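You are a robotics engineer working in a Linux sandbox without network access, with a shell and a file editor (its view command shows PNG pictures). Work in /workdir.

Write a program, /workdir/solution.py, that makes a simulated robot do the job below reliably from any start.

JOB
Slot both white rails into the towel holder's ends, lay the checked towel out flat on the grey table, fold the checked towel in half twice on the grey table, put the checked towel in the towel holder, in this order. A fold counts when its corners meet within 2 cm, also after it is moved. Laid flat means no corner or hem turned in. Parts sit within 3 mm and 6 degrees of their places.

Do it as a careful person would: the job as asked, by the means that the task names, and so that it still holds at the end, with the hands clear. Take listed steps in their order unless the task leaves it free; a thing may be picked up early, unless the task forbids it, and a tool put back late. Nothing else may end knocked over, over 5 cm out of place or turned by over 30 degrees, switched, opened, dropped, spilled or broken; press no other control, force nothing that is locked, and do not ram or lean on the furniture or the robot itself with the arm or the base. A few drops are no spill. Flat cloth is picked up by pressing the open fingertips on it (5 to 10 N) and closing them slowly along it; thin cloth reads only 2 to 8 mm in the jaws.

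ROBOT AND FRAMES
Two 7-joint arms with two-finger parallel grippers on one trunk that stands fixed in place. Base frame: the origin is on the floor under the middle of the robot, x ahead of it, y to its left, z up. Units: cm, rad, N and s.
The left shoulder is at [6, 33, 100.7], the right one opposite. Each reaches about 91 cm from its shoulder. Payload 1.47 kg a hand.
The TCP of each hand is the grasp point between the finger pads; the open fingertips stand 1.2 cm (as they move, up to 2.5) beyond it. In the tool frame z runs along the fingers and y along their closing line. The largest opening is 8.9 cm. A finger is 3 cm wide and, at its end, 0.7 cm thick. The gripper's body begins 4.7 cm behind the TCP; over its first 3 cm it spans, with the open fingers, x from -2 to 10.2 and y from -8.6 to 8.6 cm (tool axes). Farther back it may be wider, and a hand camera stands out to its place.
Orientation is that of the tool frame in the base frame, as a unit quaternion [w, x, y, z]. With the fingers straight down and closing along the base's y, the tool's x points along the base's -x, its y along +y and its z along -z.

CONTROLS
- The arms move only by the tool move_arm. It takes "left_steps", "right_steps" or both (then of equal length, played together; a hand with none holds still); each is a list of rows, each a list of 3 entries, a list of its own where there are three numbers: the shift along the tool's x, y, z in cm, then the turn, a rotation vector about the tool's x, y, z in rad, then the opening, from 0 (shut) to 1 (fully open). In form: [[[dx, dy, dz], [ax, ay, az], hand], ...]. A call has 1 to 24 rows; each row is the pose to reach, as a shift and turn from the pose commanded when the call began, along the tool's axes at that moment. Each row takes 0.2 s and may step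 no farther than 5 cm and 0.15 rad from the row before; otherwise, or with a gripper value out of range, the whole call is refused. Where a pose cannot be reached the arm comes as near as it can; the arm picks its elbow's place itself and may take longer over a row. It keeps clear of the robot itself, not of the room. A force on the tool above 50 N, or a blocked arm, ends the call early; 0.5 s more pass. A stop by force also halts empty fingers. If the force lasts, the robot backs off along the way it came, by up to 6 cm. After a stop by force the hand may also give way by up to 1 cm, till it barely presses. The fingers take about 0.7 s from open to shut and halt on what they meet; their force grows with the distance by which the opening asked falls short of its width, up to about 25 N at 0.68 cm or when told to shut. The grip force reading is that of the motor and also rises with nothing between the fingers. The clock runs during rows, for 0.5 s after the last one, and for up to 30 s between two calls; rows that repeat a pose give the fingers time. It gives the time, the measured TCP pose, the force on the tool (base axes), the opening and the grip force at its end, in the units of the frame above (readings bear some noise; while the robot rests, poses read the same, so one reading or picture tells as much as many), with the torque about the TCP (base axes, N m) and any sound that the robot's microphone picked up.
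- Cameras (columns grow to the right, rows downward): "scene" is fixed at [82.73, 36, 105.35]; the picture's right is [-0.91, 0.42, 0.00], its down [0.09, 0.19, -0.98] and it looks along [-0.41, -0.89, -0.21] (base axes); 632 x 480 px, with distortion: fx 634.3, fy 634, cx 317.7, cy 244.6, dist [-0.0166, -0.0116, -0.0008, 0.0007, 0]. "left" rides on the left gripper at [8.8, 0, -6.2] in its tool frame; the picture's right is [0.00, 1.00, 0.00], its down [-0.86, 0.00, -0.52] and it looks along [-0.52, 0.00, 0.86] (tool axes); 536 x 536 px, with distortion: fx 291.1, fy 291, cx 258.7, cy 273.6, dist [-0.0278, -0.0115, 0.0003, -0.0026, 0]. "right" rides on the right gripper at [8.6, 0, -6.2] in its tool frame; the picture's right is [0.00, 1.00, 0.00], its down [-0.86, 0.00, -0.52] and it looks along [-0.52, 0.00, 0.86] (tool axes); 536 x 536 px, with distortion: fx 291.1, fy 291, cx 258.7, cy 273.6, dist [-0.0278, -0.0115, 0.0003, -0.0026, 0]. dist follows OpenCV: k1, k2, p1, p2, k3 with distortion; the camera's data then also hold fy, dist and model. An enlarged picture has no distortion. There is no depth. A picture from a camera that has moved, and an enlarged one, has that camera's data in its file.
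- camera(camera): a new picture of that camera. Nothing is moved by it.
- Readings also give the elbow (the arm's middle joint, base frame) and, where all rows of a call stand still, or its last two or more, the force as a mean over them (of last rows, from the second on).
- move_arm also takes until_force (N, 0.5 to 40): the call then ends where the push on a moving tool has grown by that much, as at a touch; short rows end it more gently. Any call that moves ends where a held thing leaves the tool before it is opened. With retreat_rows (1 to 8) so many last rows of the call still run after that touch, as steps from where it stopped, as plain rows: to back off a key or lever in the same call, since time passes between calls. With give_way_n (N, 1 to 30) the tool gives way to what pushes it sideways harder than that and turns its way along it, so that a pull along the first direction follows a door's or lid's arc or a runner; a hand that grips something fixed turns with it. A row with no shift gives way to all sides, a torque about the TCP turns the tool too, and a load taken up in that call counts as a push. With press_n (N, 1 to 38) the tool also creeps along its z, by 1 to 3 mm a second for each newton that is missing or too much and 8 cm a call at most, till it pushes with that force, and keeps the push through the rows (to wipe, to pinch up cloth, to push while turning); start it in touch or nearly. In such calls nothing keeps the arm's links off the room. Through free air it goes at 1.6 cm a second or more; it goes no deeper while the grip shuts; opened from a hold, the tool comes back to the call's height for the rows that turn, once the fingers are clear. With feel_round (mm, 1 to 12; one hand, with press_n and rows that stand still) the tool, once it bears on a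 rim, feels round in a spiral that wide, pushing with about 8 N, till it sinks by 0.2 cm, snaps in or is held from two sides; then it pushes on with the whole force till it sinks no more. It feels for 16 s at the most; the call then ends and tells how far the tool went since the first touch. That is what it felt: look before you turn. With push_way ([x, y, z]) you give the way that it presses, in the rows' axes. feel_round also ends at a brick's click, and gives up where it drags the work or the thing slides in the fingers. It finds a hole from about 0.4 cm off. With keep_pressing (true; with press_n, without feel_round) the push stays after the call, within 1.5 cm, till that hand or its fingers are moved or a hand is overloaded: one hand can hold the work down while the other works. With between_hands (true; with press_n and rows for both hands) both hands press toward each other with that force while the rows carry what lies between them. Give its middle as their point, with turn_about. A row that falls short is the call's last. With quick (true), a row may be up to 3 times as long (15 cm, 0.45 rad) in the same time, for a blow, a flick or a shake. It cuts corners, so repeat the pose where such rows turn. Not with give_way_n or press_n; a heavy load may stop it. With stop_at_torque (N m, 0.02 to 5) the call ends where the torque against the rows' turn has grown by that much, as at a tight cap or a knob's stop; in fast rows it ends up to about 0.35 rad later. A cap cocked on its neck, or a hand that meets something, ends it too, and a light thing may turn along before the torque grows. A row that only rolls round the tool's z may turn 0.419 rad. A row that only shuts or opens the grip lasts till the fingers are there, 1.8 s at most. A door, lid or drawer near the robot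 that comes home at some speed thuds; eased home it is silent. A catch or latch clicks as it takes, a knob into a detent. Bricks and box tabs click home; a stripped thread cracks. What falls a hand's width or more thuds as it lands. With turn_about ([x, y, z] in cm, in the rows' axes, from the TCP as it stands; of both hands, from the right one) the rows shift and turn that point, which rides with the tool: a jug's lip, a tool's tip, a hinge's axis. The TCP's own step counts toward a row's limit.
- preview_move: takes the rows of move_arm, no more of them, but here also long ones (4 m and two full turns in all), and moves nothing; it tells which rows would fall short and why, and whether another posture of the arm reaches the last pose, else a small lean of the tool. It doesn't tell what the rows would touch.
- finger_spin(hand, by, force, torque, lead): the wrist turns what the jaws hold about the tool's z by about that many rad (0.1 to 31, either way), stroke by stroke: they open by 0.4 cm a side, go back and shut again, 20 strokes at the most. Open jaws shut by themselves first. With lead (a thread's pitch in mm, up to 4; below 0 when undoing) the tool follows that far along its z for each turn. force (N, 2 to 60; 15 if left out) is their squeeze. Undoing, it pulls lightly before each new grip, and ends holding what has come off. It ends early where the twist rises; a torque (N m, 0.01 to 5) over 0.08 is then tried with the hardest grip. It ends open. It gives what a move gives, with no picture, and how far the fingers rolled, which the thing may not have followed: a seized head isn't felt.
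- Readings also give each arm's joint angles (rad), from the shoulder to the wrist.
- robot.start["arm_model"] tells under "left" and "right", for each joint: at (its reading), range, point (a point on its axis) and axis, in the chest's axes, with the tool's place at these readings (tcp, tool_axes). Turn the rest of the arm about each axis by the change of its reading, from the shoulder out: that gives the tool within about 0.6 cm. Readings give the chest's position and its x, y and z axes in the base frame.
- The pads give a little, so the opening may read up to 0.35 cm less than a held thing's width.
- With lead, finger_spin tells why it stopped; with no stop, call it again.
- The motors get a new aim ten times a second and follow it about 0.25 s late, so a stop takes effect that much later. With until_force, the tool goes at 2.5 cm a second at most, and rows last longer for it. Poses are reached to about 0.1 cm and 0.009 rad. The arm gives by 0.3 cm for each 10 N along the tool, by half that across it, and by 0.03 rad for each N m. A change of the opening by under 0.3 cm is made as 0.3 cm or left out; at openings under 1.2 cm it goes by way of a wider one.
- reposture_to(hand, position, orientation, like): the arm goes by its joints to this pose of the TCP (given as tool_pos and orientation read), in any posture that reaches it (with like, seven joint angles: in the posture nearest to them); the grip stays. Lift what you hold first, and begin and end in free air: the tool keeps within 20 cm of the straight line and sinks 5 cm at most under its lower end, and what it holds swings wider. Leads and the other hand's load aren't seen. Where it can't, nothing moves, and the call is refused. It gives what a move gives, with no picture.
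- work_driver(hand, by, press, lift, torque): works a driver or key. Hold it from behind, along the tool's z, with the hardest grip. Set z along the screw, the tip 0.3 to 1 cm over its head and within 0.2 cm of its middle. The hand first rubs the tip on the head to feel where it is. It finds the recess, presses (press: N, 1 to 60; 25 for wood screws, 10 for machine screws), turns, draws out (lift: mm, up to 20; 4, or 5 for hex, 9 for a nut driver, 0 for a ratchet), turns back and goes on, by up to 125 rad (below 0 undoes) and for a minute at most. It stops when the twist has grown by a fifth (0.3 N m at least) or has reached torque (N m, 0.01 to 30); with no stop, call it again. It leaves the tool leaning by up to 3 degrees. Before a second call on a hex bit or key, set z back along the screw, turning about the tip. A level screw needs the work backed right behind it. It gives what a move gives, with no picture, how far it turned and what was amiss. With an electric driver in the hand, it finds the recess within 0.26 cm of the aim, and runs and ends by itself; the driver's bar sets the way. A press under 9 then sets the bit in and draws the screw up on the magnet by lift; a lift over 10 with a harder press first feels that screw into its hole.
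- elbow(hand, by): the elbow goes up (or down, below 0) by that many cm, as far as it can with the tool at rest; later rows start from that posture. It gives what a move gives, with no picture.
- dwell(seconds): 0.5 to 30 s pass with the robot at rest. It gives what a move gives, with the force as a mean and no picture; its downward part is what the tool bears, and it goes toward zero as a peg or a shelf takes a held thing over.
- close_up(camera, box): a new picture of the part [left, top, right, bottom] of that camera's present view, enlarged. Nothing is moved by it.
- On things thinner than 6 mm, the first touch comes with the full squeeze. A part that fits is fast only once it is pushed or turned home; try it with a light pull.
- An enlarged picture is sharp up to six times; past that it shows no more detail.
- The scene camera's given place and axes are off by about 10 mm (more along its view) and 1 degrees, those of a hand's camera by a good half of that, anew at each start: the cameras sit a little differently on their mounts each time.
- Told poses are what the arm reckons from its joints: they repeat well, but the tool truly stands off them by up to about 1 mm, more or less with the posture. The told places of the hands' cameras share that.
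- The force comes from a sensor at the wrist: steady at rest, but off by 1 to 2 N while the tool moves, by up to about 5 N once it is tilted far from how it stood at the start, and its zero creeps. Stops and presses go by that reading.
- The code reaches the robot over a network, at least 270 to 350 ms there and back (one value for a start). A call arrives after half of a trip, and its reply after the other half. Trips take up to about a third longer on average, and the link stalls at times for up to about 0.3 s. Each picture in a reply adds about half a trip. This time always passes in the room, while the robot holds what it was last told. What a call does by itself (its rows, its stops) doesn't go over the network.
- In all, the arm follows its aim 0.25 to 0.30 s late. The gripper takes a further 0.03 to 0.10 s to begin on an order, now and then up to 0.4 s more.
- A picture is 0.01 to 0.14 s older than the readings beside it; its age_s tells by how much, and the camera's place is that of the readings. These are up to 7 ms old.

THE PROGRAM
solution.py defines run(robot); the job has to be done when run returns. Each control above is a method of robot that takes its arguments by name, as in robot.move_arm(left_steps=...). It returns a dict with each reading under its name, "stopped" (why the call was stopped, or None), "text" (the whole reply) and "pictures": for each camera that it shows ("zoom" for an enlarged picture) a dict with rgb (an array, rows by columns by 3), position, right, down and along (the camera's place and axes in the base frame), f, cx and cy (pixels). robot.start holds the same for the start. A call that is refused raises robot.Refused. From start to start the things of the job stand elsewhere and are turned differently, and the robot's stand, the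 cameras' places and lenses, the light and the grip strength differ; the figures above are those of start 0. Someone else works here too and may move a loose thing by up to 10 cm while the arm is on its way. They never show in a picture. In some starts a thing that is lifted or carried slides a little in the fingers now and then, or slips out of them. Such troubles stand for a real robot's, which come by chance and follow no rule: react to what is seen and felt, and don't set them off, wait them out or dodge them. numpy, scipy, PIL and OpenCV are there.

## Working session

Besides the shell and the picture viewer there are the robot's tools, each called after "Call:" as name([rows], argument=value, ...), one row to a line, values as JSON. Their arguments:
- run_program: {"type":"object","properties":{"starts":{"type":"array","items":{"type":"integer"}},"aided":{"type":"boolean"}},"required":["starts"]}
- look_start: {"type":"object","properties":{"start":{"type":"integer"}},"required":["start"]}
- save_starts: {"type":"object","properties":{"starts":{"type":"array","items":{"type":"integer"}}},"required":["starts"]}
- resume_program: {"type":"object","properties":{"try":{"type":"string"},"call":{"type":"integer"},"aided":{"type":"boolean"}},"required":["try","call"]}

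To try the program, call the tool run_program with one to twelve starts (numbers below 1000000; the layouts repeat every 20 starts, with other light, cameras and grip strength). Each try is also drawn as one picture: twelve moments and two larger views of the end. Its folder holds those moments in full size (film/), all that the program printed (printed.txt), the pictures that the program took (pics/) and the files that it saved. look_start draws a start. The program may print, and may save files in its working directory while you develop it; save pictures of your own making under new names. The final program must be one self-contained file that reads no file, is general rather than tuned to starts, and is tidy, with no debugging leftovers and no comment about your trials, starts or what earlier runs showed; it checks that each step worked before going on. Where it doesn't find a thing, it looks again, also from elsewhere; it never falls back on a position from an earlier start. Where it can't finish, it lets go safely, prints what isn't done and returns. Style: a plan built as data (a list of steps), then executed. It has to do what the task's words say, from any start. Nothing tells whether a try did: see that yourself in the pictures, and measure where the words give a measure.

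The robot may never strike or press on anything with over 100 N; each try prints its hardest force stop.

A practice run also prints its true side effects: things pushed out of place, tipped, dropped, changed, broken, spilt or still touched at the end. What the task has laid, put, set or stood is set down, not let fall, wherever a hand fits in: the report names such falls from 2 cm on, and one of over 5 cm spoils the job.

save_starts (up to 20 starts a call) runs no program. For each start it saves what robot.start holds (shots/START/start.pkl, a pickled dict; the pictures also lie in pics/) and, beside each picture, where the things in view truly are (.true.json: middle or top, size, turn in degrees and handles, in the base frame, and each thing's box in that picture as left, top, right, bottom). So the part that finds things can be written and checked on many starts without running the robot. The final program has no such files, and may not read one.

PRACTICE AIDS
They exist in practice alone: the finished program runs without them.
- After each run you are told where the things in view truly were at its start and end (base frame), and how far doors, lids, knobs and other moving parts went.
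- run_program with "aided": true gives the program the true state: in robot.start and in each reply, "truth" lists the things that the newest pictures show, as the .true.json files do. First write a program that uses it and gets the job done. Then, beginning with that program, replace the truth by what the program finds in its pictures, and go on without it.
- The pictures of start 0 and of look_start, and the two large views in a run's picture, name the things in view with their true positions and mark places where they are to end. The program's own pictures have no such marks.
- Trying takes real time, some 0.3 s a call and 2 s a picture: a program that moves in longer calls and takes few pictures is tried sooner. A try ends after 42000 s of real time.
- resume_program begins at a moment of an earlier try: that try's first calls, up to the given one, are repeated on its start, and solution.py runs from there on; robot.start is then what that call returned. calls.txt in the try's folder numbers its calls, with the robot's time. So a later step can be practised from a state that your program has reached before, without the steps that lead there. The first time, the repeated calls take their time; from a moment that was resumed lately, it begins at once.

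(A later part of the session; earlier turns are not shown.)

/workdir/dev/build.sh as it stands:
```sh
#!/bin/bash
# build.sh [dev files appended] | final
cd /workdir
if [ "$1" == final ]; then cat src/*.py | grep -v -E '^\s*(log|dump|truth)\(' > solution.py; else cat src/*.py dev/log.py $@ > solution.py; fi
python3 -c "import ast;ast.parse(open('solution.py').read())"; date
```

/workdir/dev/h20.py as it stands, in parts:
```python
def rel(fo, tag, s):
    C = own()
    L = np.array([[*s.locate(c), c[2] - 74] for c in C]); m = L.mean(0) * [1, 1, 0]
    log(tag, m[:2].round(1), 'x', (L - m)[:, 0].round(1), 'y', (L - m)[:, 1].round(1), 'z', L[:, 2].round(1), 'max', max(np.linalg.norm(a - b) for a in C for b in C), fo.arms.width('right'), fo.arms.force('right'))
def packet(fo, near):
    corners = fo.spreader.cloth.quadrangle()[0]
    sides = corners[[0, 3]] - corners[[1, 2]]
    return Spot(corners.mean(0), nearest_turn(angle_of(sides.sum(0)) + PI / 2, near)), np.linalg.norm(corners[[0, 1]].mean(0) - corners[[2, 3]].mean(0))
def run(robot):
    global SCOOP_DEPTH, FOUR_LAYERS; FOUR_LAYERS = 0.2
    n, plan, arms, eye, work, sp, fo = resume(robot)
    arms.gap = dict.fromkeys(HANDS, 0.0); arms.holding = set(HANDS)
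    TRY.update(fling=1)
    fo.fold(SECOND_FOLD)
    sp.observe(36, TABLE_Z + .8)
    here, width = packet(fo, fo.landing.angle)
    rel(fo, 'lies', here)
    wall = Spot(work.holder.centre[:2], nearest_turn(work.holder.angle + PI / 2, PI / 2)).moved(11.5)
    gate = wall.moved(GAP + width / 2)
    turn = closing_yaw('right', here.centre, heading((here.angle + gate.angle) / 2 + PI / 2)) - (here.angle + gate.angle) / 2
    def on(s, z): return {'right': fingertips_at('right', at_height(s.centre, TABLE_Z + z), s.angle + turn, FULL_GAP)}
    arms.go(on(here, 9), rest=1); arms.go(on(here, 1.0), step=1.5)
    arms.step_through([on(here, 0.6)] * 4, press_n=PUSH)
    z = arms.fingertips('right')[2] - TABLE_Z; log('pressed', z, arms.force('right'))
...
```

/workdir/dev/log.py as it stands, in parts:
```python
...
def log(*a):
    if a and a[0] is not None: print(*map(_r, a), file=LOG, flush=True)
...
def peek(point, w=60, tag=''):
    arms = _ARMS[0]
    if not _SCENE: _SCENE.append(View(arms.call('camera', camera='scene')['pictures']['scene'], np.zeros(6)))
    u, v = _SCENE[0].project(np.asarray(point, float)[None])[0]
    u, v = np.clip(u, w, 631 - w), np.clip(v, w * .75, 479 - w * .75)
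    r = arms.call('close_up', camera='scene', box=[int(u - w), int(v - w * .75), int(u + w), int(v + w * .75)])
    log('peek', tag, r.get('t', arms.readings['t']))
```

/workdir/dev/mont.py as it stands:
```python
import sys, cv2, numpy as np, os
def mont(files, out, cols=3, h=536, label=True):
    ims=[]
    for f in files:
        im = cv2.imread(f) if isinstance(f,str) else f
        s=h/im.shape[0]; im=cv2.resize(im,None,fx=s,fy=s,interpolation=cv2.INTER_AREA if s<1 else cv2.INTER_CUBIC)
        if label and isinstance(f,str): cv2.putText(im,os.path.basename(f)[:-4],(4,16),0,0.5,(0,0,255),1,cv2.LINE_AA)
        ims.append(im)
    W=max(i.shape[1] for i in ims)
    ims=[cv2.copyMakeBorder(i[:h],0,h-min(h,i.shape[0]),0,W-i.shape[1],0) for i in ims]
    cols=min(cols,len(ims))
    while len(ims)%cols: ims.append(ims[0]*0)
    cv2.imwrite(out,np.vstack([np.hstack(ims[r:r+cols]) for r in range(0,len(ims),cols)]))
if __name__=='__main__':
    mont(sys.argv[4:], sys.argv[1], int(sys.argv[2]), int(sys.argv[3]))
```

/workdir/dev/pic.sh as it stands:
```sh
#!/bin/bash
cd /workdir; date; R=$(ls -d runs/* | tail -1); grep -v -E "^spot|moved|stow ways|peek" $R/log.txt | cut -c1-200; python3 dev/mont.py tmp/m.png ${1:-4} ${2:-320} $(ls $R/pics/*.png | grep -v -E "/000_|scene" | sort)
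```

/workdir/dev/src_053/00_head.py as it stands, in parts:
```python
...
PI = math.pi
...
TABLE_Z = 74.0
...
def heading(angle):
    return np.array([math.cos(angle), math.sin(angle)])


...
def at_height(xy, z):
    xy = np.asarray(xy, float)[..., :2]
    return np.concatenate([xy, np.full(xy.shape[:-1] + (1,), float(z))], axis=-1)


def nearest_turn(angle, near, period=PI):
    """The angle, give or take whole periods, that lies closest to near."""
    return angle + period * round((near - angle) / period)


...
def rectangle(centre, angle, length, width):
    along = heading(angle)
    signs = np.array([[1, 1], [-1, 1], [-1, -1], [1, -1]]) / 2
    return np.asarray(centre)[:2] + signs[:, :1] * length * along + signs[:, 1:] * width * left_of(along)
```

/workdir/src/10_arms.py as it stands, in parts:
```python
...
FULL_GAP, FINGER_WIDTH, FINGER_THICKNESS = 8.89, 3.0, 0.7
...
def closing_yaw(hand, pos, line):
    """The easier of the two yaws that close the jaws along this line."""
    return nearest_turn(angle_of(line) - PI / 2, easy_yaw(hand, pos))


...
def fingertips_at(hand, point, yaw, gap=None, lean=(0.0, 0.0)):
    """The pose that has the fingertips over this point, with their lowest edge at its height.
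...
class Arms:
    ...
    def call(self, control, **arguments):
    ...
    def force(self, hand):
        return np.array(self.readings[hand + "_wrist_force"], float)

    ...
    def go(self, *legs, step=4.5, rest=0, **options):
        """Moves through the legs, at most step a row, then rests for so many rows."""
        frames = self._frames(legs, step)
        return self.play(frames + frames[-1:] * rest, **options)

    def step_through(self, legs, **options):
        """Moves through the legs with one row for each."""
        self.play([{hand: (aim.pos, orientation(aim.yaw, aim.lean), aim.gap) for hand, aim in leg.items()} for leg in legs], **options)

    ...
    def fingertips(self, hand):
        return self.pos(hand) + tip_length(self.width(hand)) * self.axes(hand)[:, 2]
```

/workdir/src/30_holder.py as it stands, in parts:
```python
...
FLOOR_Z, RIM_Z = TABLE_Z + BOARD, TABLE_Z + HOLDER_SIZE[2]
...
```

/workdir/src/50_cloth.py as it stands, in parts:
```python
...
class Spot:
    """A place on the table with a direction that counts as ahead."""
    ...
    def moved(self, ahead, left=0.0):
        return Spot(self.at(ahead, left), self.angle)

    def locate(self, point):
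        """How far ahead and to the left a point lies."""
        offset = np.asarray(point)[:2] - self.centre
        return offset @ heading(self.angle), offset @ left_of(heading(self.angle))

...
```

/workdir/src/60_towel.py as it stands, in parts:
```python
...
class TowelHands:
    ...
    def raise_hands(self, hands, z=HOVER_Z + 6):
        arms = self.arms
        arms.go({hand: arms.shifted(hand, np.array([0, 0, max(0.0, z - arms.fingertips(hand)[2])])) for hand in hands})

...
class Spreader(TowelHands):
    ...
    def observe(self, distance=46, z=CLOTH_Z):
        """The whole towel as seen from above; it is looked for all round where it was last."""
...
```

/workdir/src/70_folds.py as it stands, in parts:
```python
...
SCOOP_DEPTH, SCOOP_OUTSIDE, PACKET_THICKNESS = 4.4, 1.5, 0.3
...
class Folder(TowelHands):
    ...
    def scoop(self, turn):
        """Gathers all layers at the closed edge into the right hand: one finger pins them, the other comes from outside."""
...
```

Call:
resume_program(try="059_start200", call=160, aided=true)

```text
start 200: the program ran to its end; ended at 533 s after 61 calls; force stops 0; side effects: none; picture: runs/076_start200/film.png
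truly, at the start (base frame, cm): towel holder middle [51.0, -52.3, 76.5], turned -93.0 degrees; white rail middle [51.2, -48.7, 76.9], turned -3.0 degrees; white rail middle [50.8, -55.9, 76.9], turned -3.0 degrees; checked towel middle [56.0, -15.2, 76.3], its own corners [[46.2, -16.8, 74.1], [52.9, -24.6, 74.9], [69.2, -6.7, 74.1], [50.2, -18.6, 78.7]], 18% lying open; grey table top [68.5, -28.0, 74.0], turned 90.0 degrees; towel holder top [51.0, -52.3, 74.8], turned -93.0 degrees
truly, at the end (base frame, cm): towel holder middle [51.1, -52.3, 76.5], turned -93.0 degrees; white rail middle [66.7, -53.1, 76.9], turned -93.0 degrees; white rail middle [35.5, -51.4, 76.9], turned -93.0 degrees; checked towel middle [51.1, -51.7, 75.2], its own corners [[40.1, -45.4, 75.4], [40.8, -42.0, 74.9], [40.7, -42.2, 75.1], [41.5, -42.0, 75.3]], 27% lying open; grey table top [68.5, -28.0, 74.0], turned 90.0 degrees; towel holder top [51.1, -52.3, 74.8], turned -93.0 degrees
```

```bash
cd /workdir; bash dev/pic.sh 5 300
```

```text
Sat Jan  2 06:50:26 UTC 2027
landing [ 56.   -10.17] 0.0 1.4
   TRUTH [[0.8, -1.4, 4.1], [-1.1, 1.8, 4.1], [-0.3, 0.9, 3.9], [0.6, -1.2, 3.8]] [59.9  -8.15] 0.06 95.2 pairs [0.5 1.2 3.7 2.2 2.6 3.4]
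   TRUTH [[0.3, 0.4, 7.0], [-1.0, 0.0, 4.9], [-0.0, 0.1, 5.2], [0.8, -0.6, 5.2]] [78.53  0.97] 0.08 95.1 pairs [2.1 1.  2.5 1.1 1.8 1.9]
   TRUTH [[0.2, 0.4, 4.3], [-1.0, 0.1, 2.1], [0.1, 0.1, 2.4], [0.8, -0.6, 2.5]] [77.83  1.  ] 0.08 92.4 pairs [2.1 1.1 2.5 1.  1.9 2. ]
   TRUTH [[-0.1, 0.4, 0.8], [-0.6, 0.2, 0.1], [0.1, 0.1, 0.1], [0.5, -0.6, 0.5]] [63.38  1.15] 0.26 76.4 pairs [1.2 0.7 0.9 0.9 0.8 1.5]
cloth [ 55.02 -10.14] 403.58 [0.3, 0.4, 0.4, 0.5]
lies [ 8.1 11.6] x [-0.1 -0.6  0.1  0.5] y [ 0.3  0.2  0.1 -0.6] z [0.8 0.1 0.1 0.5] max 1.48 8.88 [-0.1 -0.3 -1.2]
pressed 0.29 [-0.4 -1.5  5. ]
pushed [ 52.98 -18.12  74.28] [0.9 1.2 4. ]
cloth [ 52.97 -18.13] 402.86 [0.4, 0.4, 0.4, 0.4]
at gate [0.16, -0.09] -0.01 16.83
gate [ 8.1 11.6] x [-0.1 -0.6  0.1  0.5] y [ 0.3  0.3  0.  -0.6] z [0.7 0.1 0.1 0.5] max 1.47 8.88 [ 0.6 -0.7 -0.4]
down [ 0.2  0.1 -0.3]
pushed in [ 8.9 11.8] x [-0.  -0.6  0.2  0.5] y [ 0.3  0.3  0.  -0.6] z [0.7 0.1 0.1 0.5] max 1.54 2.76 [ 0.5 -0.2 -1. ]
bitten [ 8.9 11.8] x [-1.  -0.3  0.5  0.8] y [ 0.   0.4  0.2 -0.6] z [0.6 0.1 0.1 0.5] max 1.93 0.32 [0.5 0.6 1.4]
lifted [19.4 10.5] x [-1.5 -0.2  0.6  1.1] y [-0.2  0.5  0.2 -0.5] z [0.5 0.1 0.1 0.5] max 2.63 0.24 [ 0.4  0.  -1. ]
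over [11.3 10.2] x [-1.6 -0.2  0.7  1.1] y [-0.3  0.5  0.3 -0.5] z [0.5 0.1 0.1 0.5] max 2.72 0.24 [ 0.7  0.4 -1.4]
tail up [ 6. 10.] x [-1.7 -0.   0.7  1.1] y [ 0.2  0.4  0.1 -0.7] z [1.5 0.1 0.1 0.3] max 3.21 0.24 [ 0.8  0.2 -1.1]
tail on rim [-1.6 10.7] x [-1.8  0.6  0.5  0.7] y [ 0.5  0.1  0.1 -0.7] z [1.6 2.9 3.  3.6] max 3.38 0.24 [ 0.2 -0.4 -0.7]
down [-2.8 10.8] x [-2.5  0.9  0.7  0.9] y [ 0.5  0.   0.1 -0.7] z [1.4 0.9 1.1 1.3] max 3.68 0.24 [ 0.3 -0.8 -0.6]
free [-2.8 10.8] x [-2.5  0.9  0.7  0.9] y [ 0.5  0.   0.1 -0.7] z [1.4 0.9 1.1 1.3] max 3.68 1.53 [ 0.3 -0.9 -1.5]
cloth [ 51.1  -51.73] 417.15 [0.4, 1.0, 1.2, 1.7]
```

View /workdir/tmp/m.png

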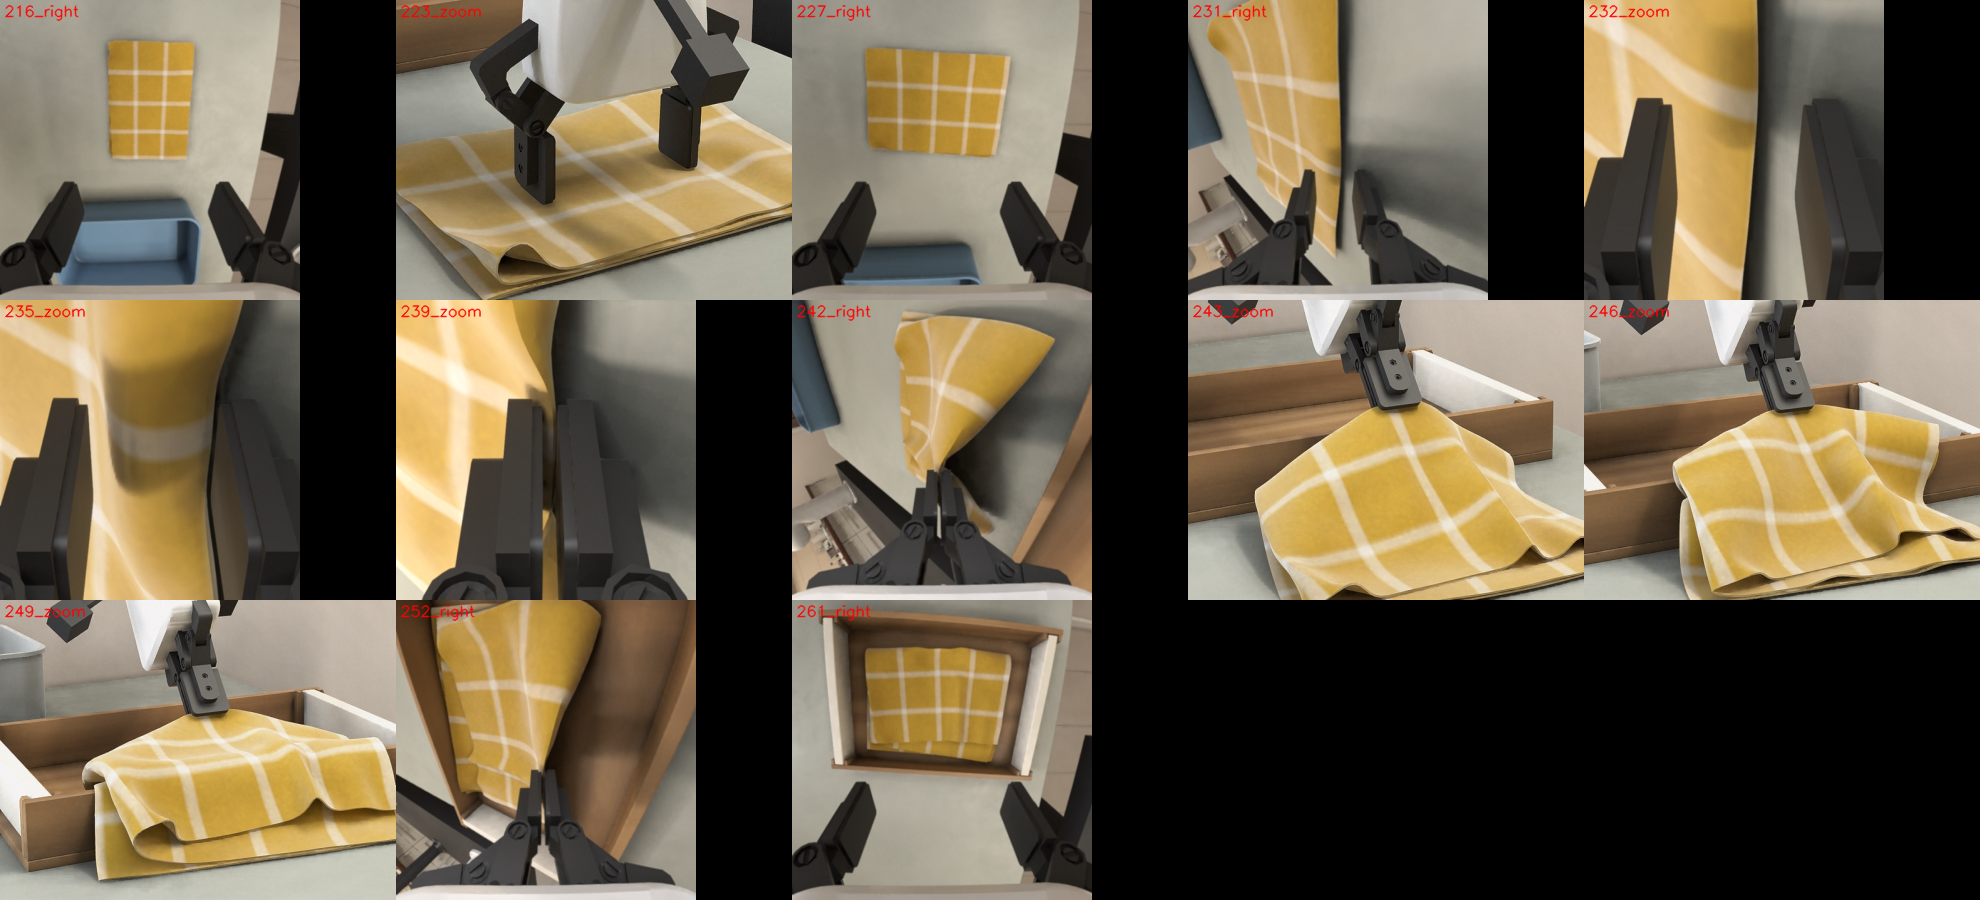

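```bash
cd /workdir
python3 - <<'E'
s=open('dev/h20.py').read()
a=s.index("    here, width = packet(fo, fo.landing.angle)")
s=s[:a]+'''    here, width = packet(fo, fo.landing.angle); here.angle += PI / 2
    rel(fo, 'lies', here)
    home = Spot(work.holder.centre[:2], nearest_turn(work.holder.angle, 0))
    def axle(phi): return Spot(home.at(AXLE + RADIUS * math.sin(phi), RADIUS * (1 - math.cos(phi))), home.angle + phi)
    entry = axle(PHI)
    clear = max(entry.locate(c)[0] for c in rectangle(home.centre, home.angle, 34, 23)) + GAP
    gate = entry.moved(clear + 11.8)
    turn = closing_yaw('right', here.centre, heading((here.angle + gate.angle) / 2)) - (here.angle + gate.angle) / 2
    def on(s, z): return {'right': fingertips_at('right', at_height(s.at(-3), TABLE_Z + z), s.angle + turn, FULL_GAP)}
    arms.go(on(here, 9), rest=1); arms.go(on(here, 1.0), step=1.5)
    arms.step_through([on(here, 0.6)] * 4, press_n=PUSH)
    z = arms.fingertips('right')[2] - TABLE_Z; log('pressed', z, arms.force('right'), gate.centre, turn)
    arms.go(on(Spot(here.centre, gate.angle), z), on(gate, z), step=1.5, press_n=PUSH)
    log('pushed', arms.fingertips('right'), arms.force('right'), arms.here('right').lean)
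    fo.raise_hands(['right']); sp.where = gate.centre
    sp.observe(30, TABLE_Z + .8)
    here, width = packet(fo, gate.angle - PI / 2); here.angle += PI / 2; log('at gate', gate.locate(here.centre), here.angle - gate.angle, width)
    rel(fo, 'gate', here)
    edge = here.moved(-11.8)
    fo.closed_edge = lambda: (edge, 23.6); SCOOP_DEPTH = DEPTH
    turn = nearest_turn(closing_yaw('right', edge.centre, heading(edge.angle - PHI / 2)) - edge.angle + PHI / 2, 0, 2 * PI)
    fo.scoop(turn); rel(fo, 'scooped', here); arms.call('camera', camera='right')
    def at(s, z, lean=0.0): return {'right': fingertips_at('right', at_height(s.centre, TABLE_Z + z), s.angle + turn, 0.0, lean * heading(s.angle))}
    def look(tag, s): rel(fo, tag, s); peek(arms.fingertips('right') - [0, 0, 4], 120)
    arms.go(at(edge.moved(DEPTH - 0.3), 3), at(edge.moved(DEPTH - 3), LIFT, LEAN), step=1.5, rest=1); look('lifted', entry)
    arms.go(at(entry.moved(-3), LIFT, LEAN), step=1.5); look('over', entry)
    arms.go(at(entry.moved(-ARM), LIFT, LEAN), step=1.5); look('tail up', entry); arms.call('camera', camera='right')
    arms.go(*[at(axle(PHI * k).moved(-ARM - 1 + k), LIFT - 2 + 2 * k, LEAN) for k in (0.75, 0.5, 0.25, 0)], step=1.5); look('swung', home); arms.call('camera', camera='right')
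    arms.go(at(home.moved(DEPTH - 11.8 - 0.3), 3), at(home.moved(DEPTH - 11.8 - 0.8), 1.3), step=1.2, rest=1); rel(fo, 'down', home)
    end = home.moved(DEPTH - 11.8 - 0.8); arms.holding.clear()
    arms.step_through([{'right': fingertips_at('right', at_height(end.at(-g / 2), TABLE_Z + 1.3), end.angle + turn, g)} for g in (1.3, 2, 2.7, 3.4, 4.1, 4.8, 4.8, 4.8)])
    fo.raise_hands(['right']); rel(fo, 'free', home)
    sp.where = work.holder.centre[:2]; sp.observe(30, FLOOR_Z + .8)
GAP, PUSH, DEPTH, LIFT, LEAN, PHI, AXLE, RADIUS, ARM = 3.5, 4.0, 4.4, 9.0, -0.15, 0.95, 7.0, 8.0, 12.0
'''
open('dev/h22.py','w').write(s)
E
bash dev/build.sh dev/states.py dev/h22.py; python3 dev/undef.py
```

```text
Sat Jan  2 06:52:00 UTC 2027
undefined set()
unused set()
unknown attrs set()
```

Call:
resume_program(try="059_start200", call=160, aided=true)

```text
start 200: the program ran to its end; ended at 534 s after 57 calls; force stops 0; side effects: none; picture: runs/077_start200/film.png
truly, at the start (base frame, cm): towel holder middle [51.0, -52.3, 76.5], turned -93.0 degrees; white rail middle [51.2, -48.7, 76.9], turned -3.0 degrees; white rail middle [50.8, -55.9, 76.9], turned -3.0 degrees; checked towel middle [56.0, -15.2, 76.3], its own corners [[46.2, -16.8, 74.1], [52.9, -24.6, 74.9], [69.2, -6.7, 74.1], [50.2, -18.6, 78.7]], 18% lying open; grey table top [68.5, -28.0, 74.0], turned 90.0 degrees; towel holder top [51.0, -52.3, 74.8], turned -93.0 degrees
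truly, at the end (base frame, cm): towel holder middle [51.1, -52.3, 76.5], turned -93.0 degrees; white rail middle [66.6, -53.1, 76.9], turned -93.0 degrees; white rail middle [35.5, -51.4, 76.9], turned -93.0 degrees; checked towel middle [50.1, -52.9, 75.2], its own corners [[60.8, -61.5, 75.6], [61.0, -61.5, 74.9], [60.4, -62.0, 75.0], [60.1, -62.3, 75.4]], 26% lying open; grey table top [68.5, -28.0, 74.0], turned 90.0 degrees; towel holder top [51.1, -52.3, 74.8], turned -93.0 degrees
```

```bash
cd /workdir; bash dev/pic.sh 5 300
```

```text
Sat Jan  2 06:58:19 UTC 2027
landing [ 56.   -10.17] 0.0 1.4
   TRUTH [[0.5, -1.0, 4.0], [-0.8, 1.5, 4.0], [-0.2, 0.6, 3.8], [0.5, -1.0, 3.7]] [59.9  -8.28] 0.06 95.2 pairs [0.3 1.1 2.8 1.7 1.8 2.8]
   TRUTH [[0.3, 0.4, 7.0], [-1.1, 0.1, 4.9], [-0.0, 0.1, 5.2], [0.9, -0.6, 5.2]] [78.42  1.05] 0.08 95.2 pairs [2.1 1.1 2.6 1.1 1.9 2.1]
   TRUTH [[0.2, 0.4, 4.2], [-1.0, 0.1, 2.1], [0.1, 0.1, 2.3], [0.8, -0.6, 2.4]] [77.83  1.  ] 0.08 92.3 pairs [2.1 1.1 2.4 1.  1.9 2. ]
   TRUTH [[-0.1, 0.4, 0.7], [-0.6, 0.2, 0.1], [0.1, 0.1, 0.1], [0.5, -0.6, 0.5]] [63.28  1.15] 0.26 76.3 pairs [1.2 0.7 0.8 0.9 0.7 1.5]
cloth [ 55.06 -10.2 ] 403.05 [0.3, 0.4, 0.4, 0.5]
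lies [11.5 -8.1] x [ 0.3  0.2  0.1 -0.6] y [ 0.1  0.6 -0.1 -0.6] z [0.7 0.1 0.1 0.5] max 1.55 8.88 [ 0.3 -0.4 -0.9]
pressed 0.28 [-0.9 -1.3  5.1] [ 79.74 -30.9 ] 1.57
pushed [ 77.83 -33.27  74.34] [-1.  -0.1  3.3] [ 0.02 -0.02]
cloth [ 79.6  -30.76] 403.54 [0.2, 0.3, 0.4, 0.6]
at gate [-0.05, 0.19] 0.01 16.85
gate [11.6 -8.2] x [ 0.3  0.3  0.1 -0.7] y [ 0.1  0.6 -0.1 -0.6] z [0.7 0.1 0.1 0.5] max 1.58 8.88 [ 0.3 -1.1 -0.5]
scooping [ 74.78 -37.34  74.31] 1.27 [-2.1 -2.4  5.8] [0.14 0.18]
scoop [ 74.89 -37.1   74.41] 0.84
   TRUTH [[0.1, 0.2, 0.7], [-0.3, 0.6, 0.1], [0.2, 0.0, 0.1], [0.1, -0.8, 0.5]] [ 93.12 -26.9 ] 0.24 79.8 pairs [1.  0.8 0.8 0.9 0.6 1.5]
scooped [11.4 -8.3] x [ 0.2  0.3  0.1 -0.6] y [ 0.1  0.6 -0.1 -0.6] z [0.7 0.1 0.1 0.5] max 1.51 0.84 [-1.3 -0.2  7.1]
lifted [28.5 -8.5] x [ 0.2  0.3  0.1 -0.6] y [ 0.1  0.6 -0.1 -0.5] z [0.7 0.1 0.1 0.5] max 1.49 0.48 [ 0.3 -0.1 -1.1]
over [ 11.6 -10.2] x [ 0.2  0.4  0.1 -0.7] y [-0.   0.5 -0.1 -0.4] z [0.6 0.1 0.1 0.5] max 1.55 0.48 [ 0.2 -0.5 -0.6]
tail up [ 2.2 -9.1] x [ 0.2  0.4 -0.  -0.6] y [ 0.1  0.5 -0.2 -0.4] z [0.2 0.1 0.1 0.1] max 1.3 0.48 [ 0.7  0.1 -0.9]
swung [10.3 -9.1] x [ 0.2  0.4 -0.1 -0.5] y [ 0.4  0.3 -0.1 -0.6] z [1.6 0.9 1.  1.4] max 1.37 0.43 [ 0.4 -0.3 -0.9]
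down [10.3 -9.1] x [ 0.3  0.5 -0.2 -0.5] y [ 0.4  0.3 -0.1 -0.6] z [1.6 0.9 1.  1.4] max 1.37 0.48 [ 0.1  2.  12.6]
free [10.  -9.1] x [ 0.2  0.4 -0.2 -0.4] y [ 0.3  0.3 -0.2 -0.5] z [1.6 0.9 1.  1.4] max 1.3 4.76 [ 0.2 -0.6 -1.2]
cloth [ 49.52 -52.31] 423.83 [0.2, 0.6, 0.6, 1.0]
```

View /workdir/tmp/m.png

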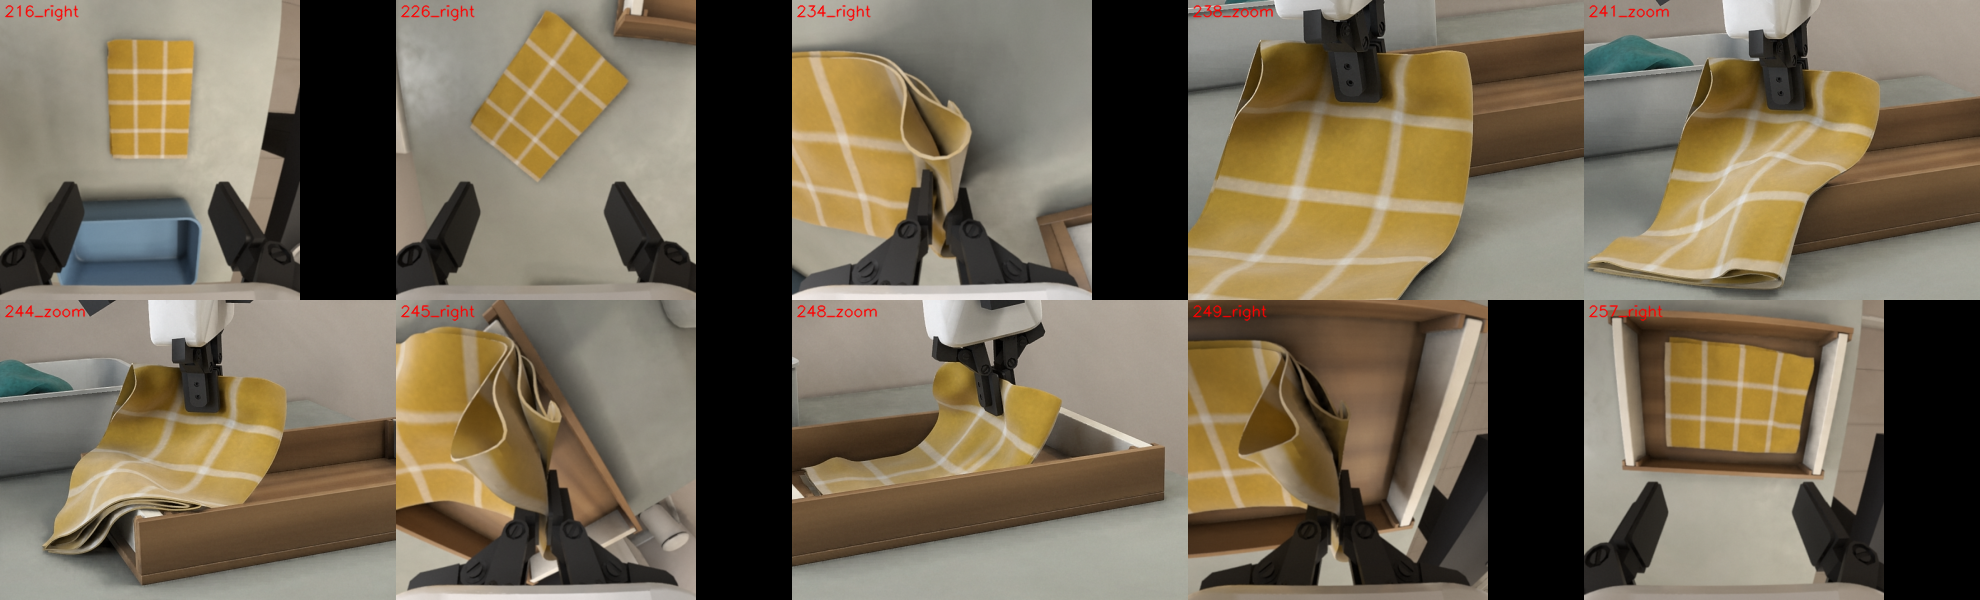

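```bash
cd /workdir && wc -l src/* && cat dev/h22.py && cat dev/h9.py dev/which.py dev/build.sh
```

```text
    76 src/00_head.py
   217 src/10_arms.py
   141 src/20_view.py
   288 src/30_holder.py
   299 src/40_rails.py
   243 src/50_cloth.py
   411 src/60_towel.py
   204 src/70_folds.py
    92 src/90_plan.py
  1971 total
def rel(fo, tag, s):
    C = own()
    L = np.array([[*s.locate(c), c[2] - 74] for c in C]); m = L.mean(0) * [1, 1, 0]
    log(tag, m[:2].round(1), 'x', (L - m)[:, 0].round(1), 'y', (L - m)[:, 1].round(1), 'z', L[:, 2].round(1), 'max', max(np.linalg.norm(a - b) for a in C for b in C), fo.arms.width('right'), fo.arms.force('right'))
def packet(fo, near):
    corners = fo.spreader.cloth.quadrangle()[0]
    sides = corners[[0, 3]] - corners[[1, 2]]
    return Spot(corners.mean(0), nearest_turn(angle_of(sides.sum(0)) + PI / 2, near)), np.linalg.norm(corners[[0, 1]].mean(0) - corners[[2, 3]].mean(0))
def run(robot):
    global SCOOP_DEPTH, FOUR_LAYERS; FOUR_LAYERS = 0.2
    n, plan, arms, eye, work, sp, fo = resume(robot)
    arms.gap = dict.fromkeys(HANDS, 0.0); arms.holding = set(HANDS)
    TRY.update(fling=1)
    fo.fold(SECOND_FOLD)
    sp.observe(36, TABLE_Z + .8)
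    here, width = packet(fo, fo.landing.angle); here.angle += PI / 2
    rel(fo, 'lies', here)
    home = Spot(work.holder.centre[:2], nearest_turn(work.holder.angle, 0))
    def axle(phi): return Spot(home.at(AXLE + RADIUS * math.sin(phi), RADIUS * (1 - math.cos(phi))), home.angle + phi)
    entry = axle(PHI)
    clear = max(entry.locate(c)[0] for c in rectangle(home.centre, home.angle, 34, 23)) + GAP
    gate = entry.moved(clear + 11.8)
    turn = closing_yaw('right', here.centre, heading((here.angle + gate.angle) / 2)) - (here.angle + gate.angle) / 2
    def on(s, z): return {'right': fingertips_at('right', at_height(s.at(-3), TABLE_Z + z), s.angle + turn, FULL_GAP)}
    arms.go(on(here, 9), rest=1); arms.go(on(here, 1.0), step=1.5)
    arms.step_through([on(here, 0.6)] * 4, press_n=PUSH)
    z = arms.fingertips('right')[2] - TABLE_Z; log('pressed', z, arms.force('right'), gate.centre, turn)
    arms.go(on(Spot(here.centre, gate.angle), z), on(gate, z), step=1.5, press_n=PUSH)
    log('pushed', arms.fingertips('right'), arms.force('right'), arms.here('right').lean)
    fo.raise_hands(['right']); sp.where = gate.centre
    sp.observe(30, TABLE_Z + .8)
    here, width = packet(fo, gate.angle - PI / 2); here.angle += PI / 2; log('at gate', gate.locate(here.centre), here.angle - gate.angle, width)
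    rel(fo, 'gate', here)
    edge = here.moved(-11.8)
    fo.closed_edge = lambda: (edge, 23.6); SCOOP_DEPTH = DEPTH
    turn = nearest_turn(closing_yaw('right', edge.centre, heading(edge.angle - PHI / 2)) - edge.angle + PHI / 2, 0, 2 * PI)
    fo.scoop(turn); rel(fo, 'scooped', here); arms.call('camera', camera='right')
    def at(s, z, lean=0.0): return {'right': fingertips_at('right', at_height(s.centre, TABLE_Z + z), s.angle + turn, 0.0, lean * heading(s.angle))}
    def look(tag, s): rel(fo, tag, s); peek(arms.fingertips('right') - [0, 0, 4], 120)
    arms.go(at(edge.moved(DEPTH - 0.3), 3), at(edge.moved(DEPTH - 3), LIFT, LEAN), step=1.5, rest=1); look('lifted', entry)
    arms.go(at(entry.moved(-3), LIFT, LEAN), step=1.5); look('over', entry)
    arms.go(at(entry.moved(-ARM), LIFT, LEAN), step=1.5); look('tail up', entry); arms.call('camera', camera='right')
    arms.go(*[at(axle(PHI * k).moved(-ARM - 1 + k), LIFT - 2 + 2 * k, LEAN) for k in (0.75, 0.5, 0.25, 0)], step=1.5); look('swung', home); arms.call('camera', camera='right')
    arms.go(at(home.moved(DEPTH - 11.8 - 0.3), 3), at(home.moved(DEPTH - 11.8 - 0.8), 1.3), step=1.2, rest=1); rel(fo, 'down', home)
    end = home.moved(DEPTH - 11.8 - 0.8); arms.holding.clear()
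    arms.step_through([{'right': fingertips_at('right', at_height(end.at(-g / 2), TABLE_Z + 1.3), end.angle + turn, g)} for g in (1.3, 2, 2.7, 3.4, 4.1, 4.8, 4.8, 4.8)])
    fo.raise_hands(['right']); rel(fo, 'free', home)
    sp.where = work.holder.centre[:2]; sp.observe(30, FLOOR_Z + .8)
GAP, PUSH, DEPTH, LIFT, LEAN, PHI, AXLE, RADIUS, ARM = 3.5, 4.0, 4.4, 9.0, -0.15, 0.95, 7.0, 8.0, 12.0
_begin = begin
def begin(step):
    if _ARMS[0].readings['t'] > CAP and ('a corner' in step.name or 'rail' in step.name): raise SystemError('time')
    _begin(step)
CAP = 480
def run(robot):
    k = layout(robot)
    TRY.update([dict(), dict(aside=-2.7), dict(edge='crease')][k % 3])
    log('VARIANT', k, TRY)
    arms = Arms(robot)
    plan = make_plan(arms)
    plan = [replace(s, tries=1) if 'fold' in s.name or 'new middle' in s.name or 'in the holder' in s.name else s for s in plan]
    try: print([s.name for s in execute(plan)])
    except SystemError: print('time cap')
LAYOUTS = {0: [51.0, -52.3], 1: [42.1, -55.4], 2: [44.4, -49.7], 3: [49.5, -47.7], 4: [43.1, -46.6], 5: [48.4, -42.4], 6: [47.6, -45.7], 7: [59.2, -48.1], 8: [55.4, -29.6], 9: [41.6, -49.0], 10: [56.8, -55.3], 11: [55.1, -57.5], 12: [48.4, -33.4], 13: [47.0, -60.3], 14: [48.7, -38.6], 15: [56.2, -51.6], 16: [44.7, -53.3], 17: [52.0, -41.1], 18: [50.9, -49.9], 19: [47.1, -39.7]}
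def layout(robot):
    h = [t for t in robot.start['truth'] if t['name'] == 'towel holder' and 'centre' in t][0]['centre'][:2]
    return min(LAYOUTS, key=lambda k: math.dist(LAYOUTS[k], h))
#!/bin/bash
# build.sh [dev files appended] | final
cd /workdir
if [ "$1" == final ]; then cat src/*.py | grep -v -E '^\s*(log|dump|truth)\(' > solution.py; else cat src/*.py dev/log.py $@ > solution.py; fi
python3 -c "import ast;ast.parse(open('solution.py').read())"; date
```

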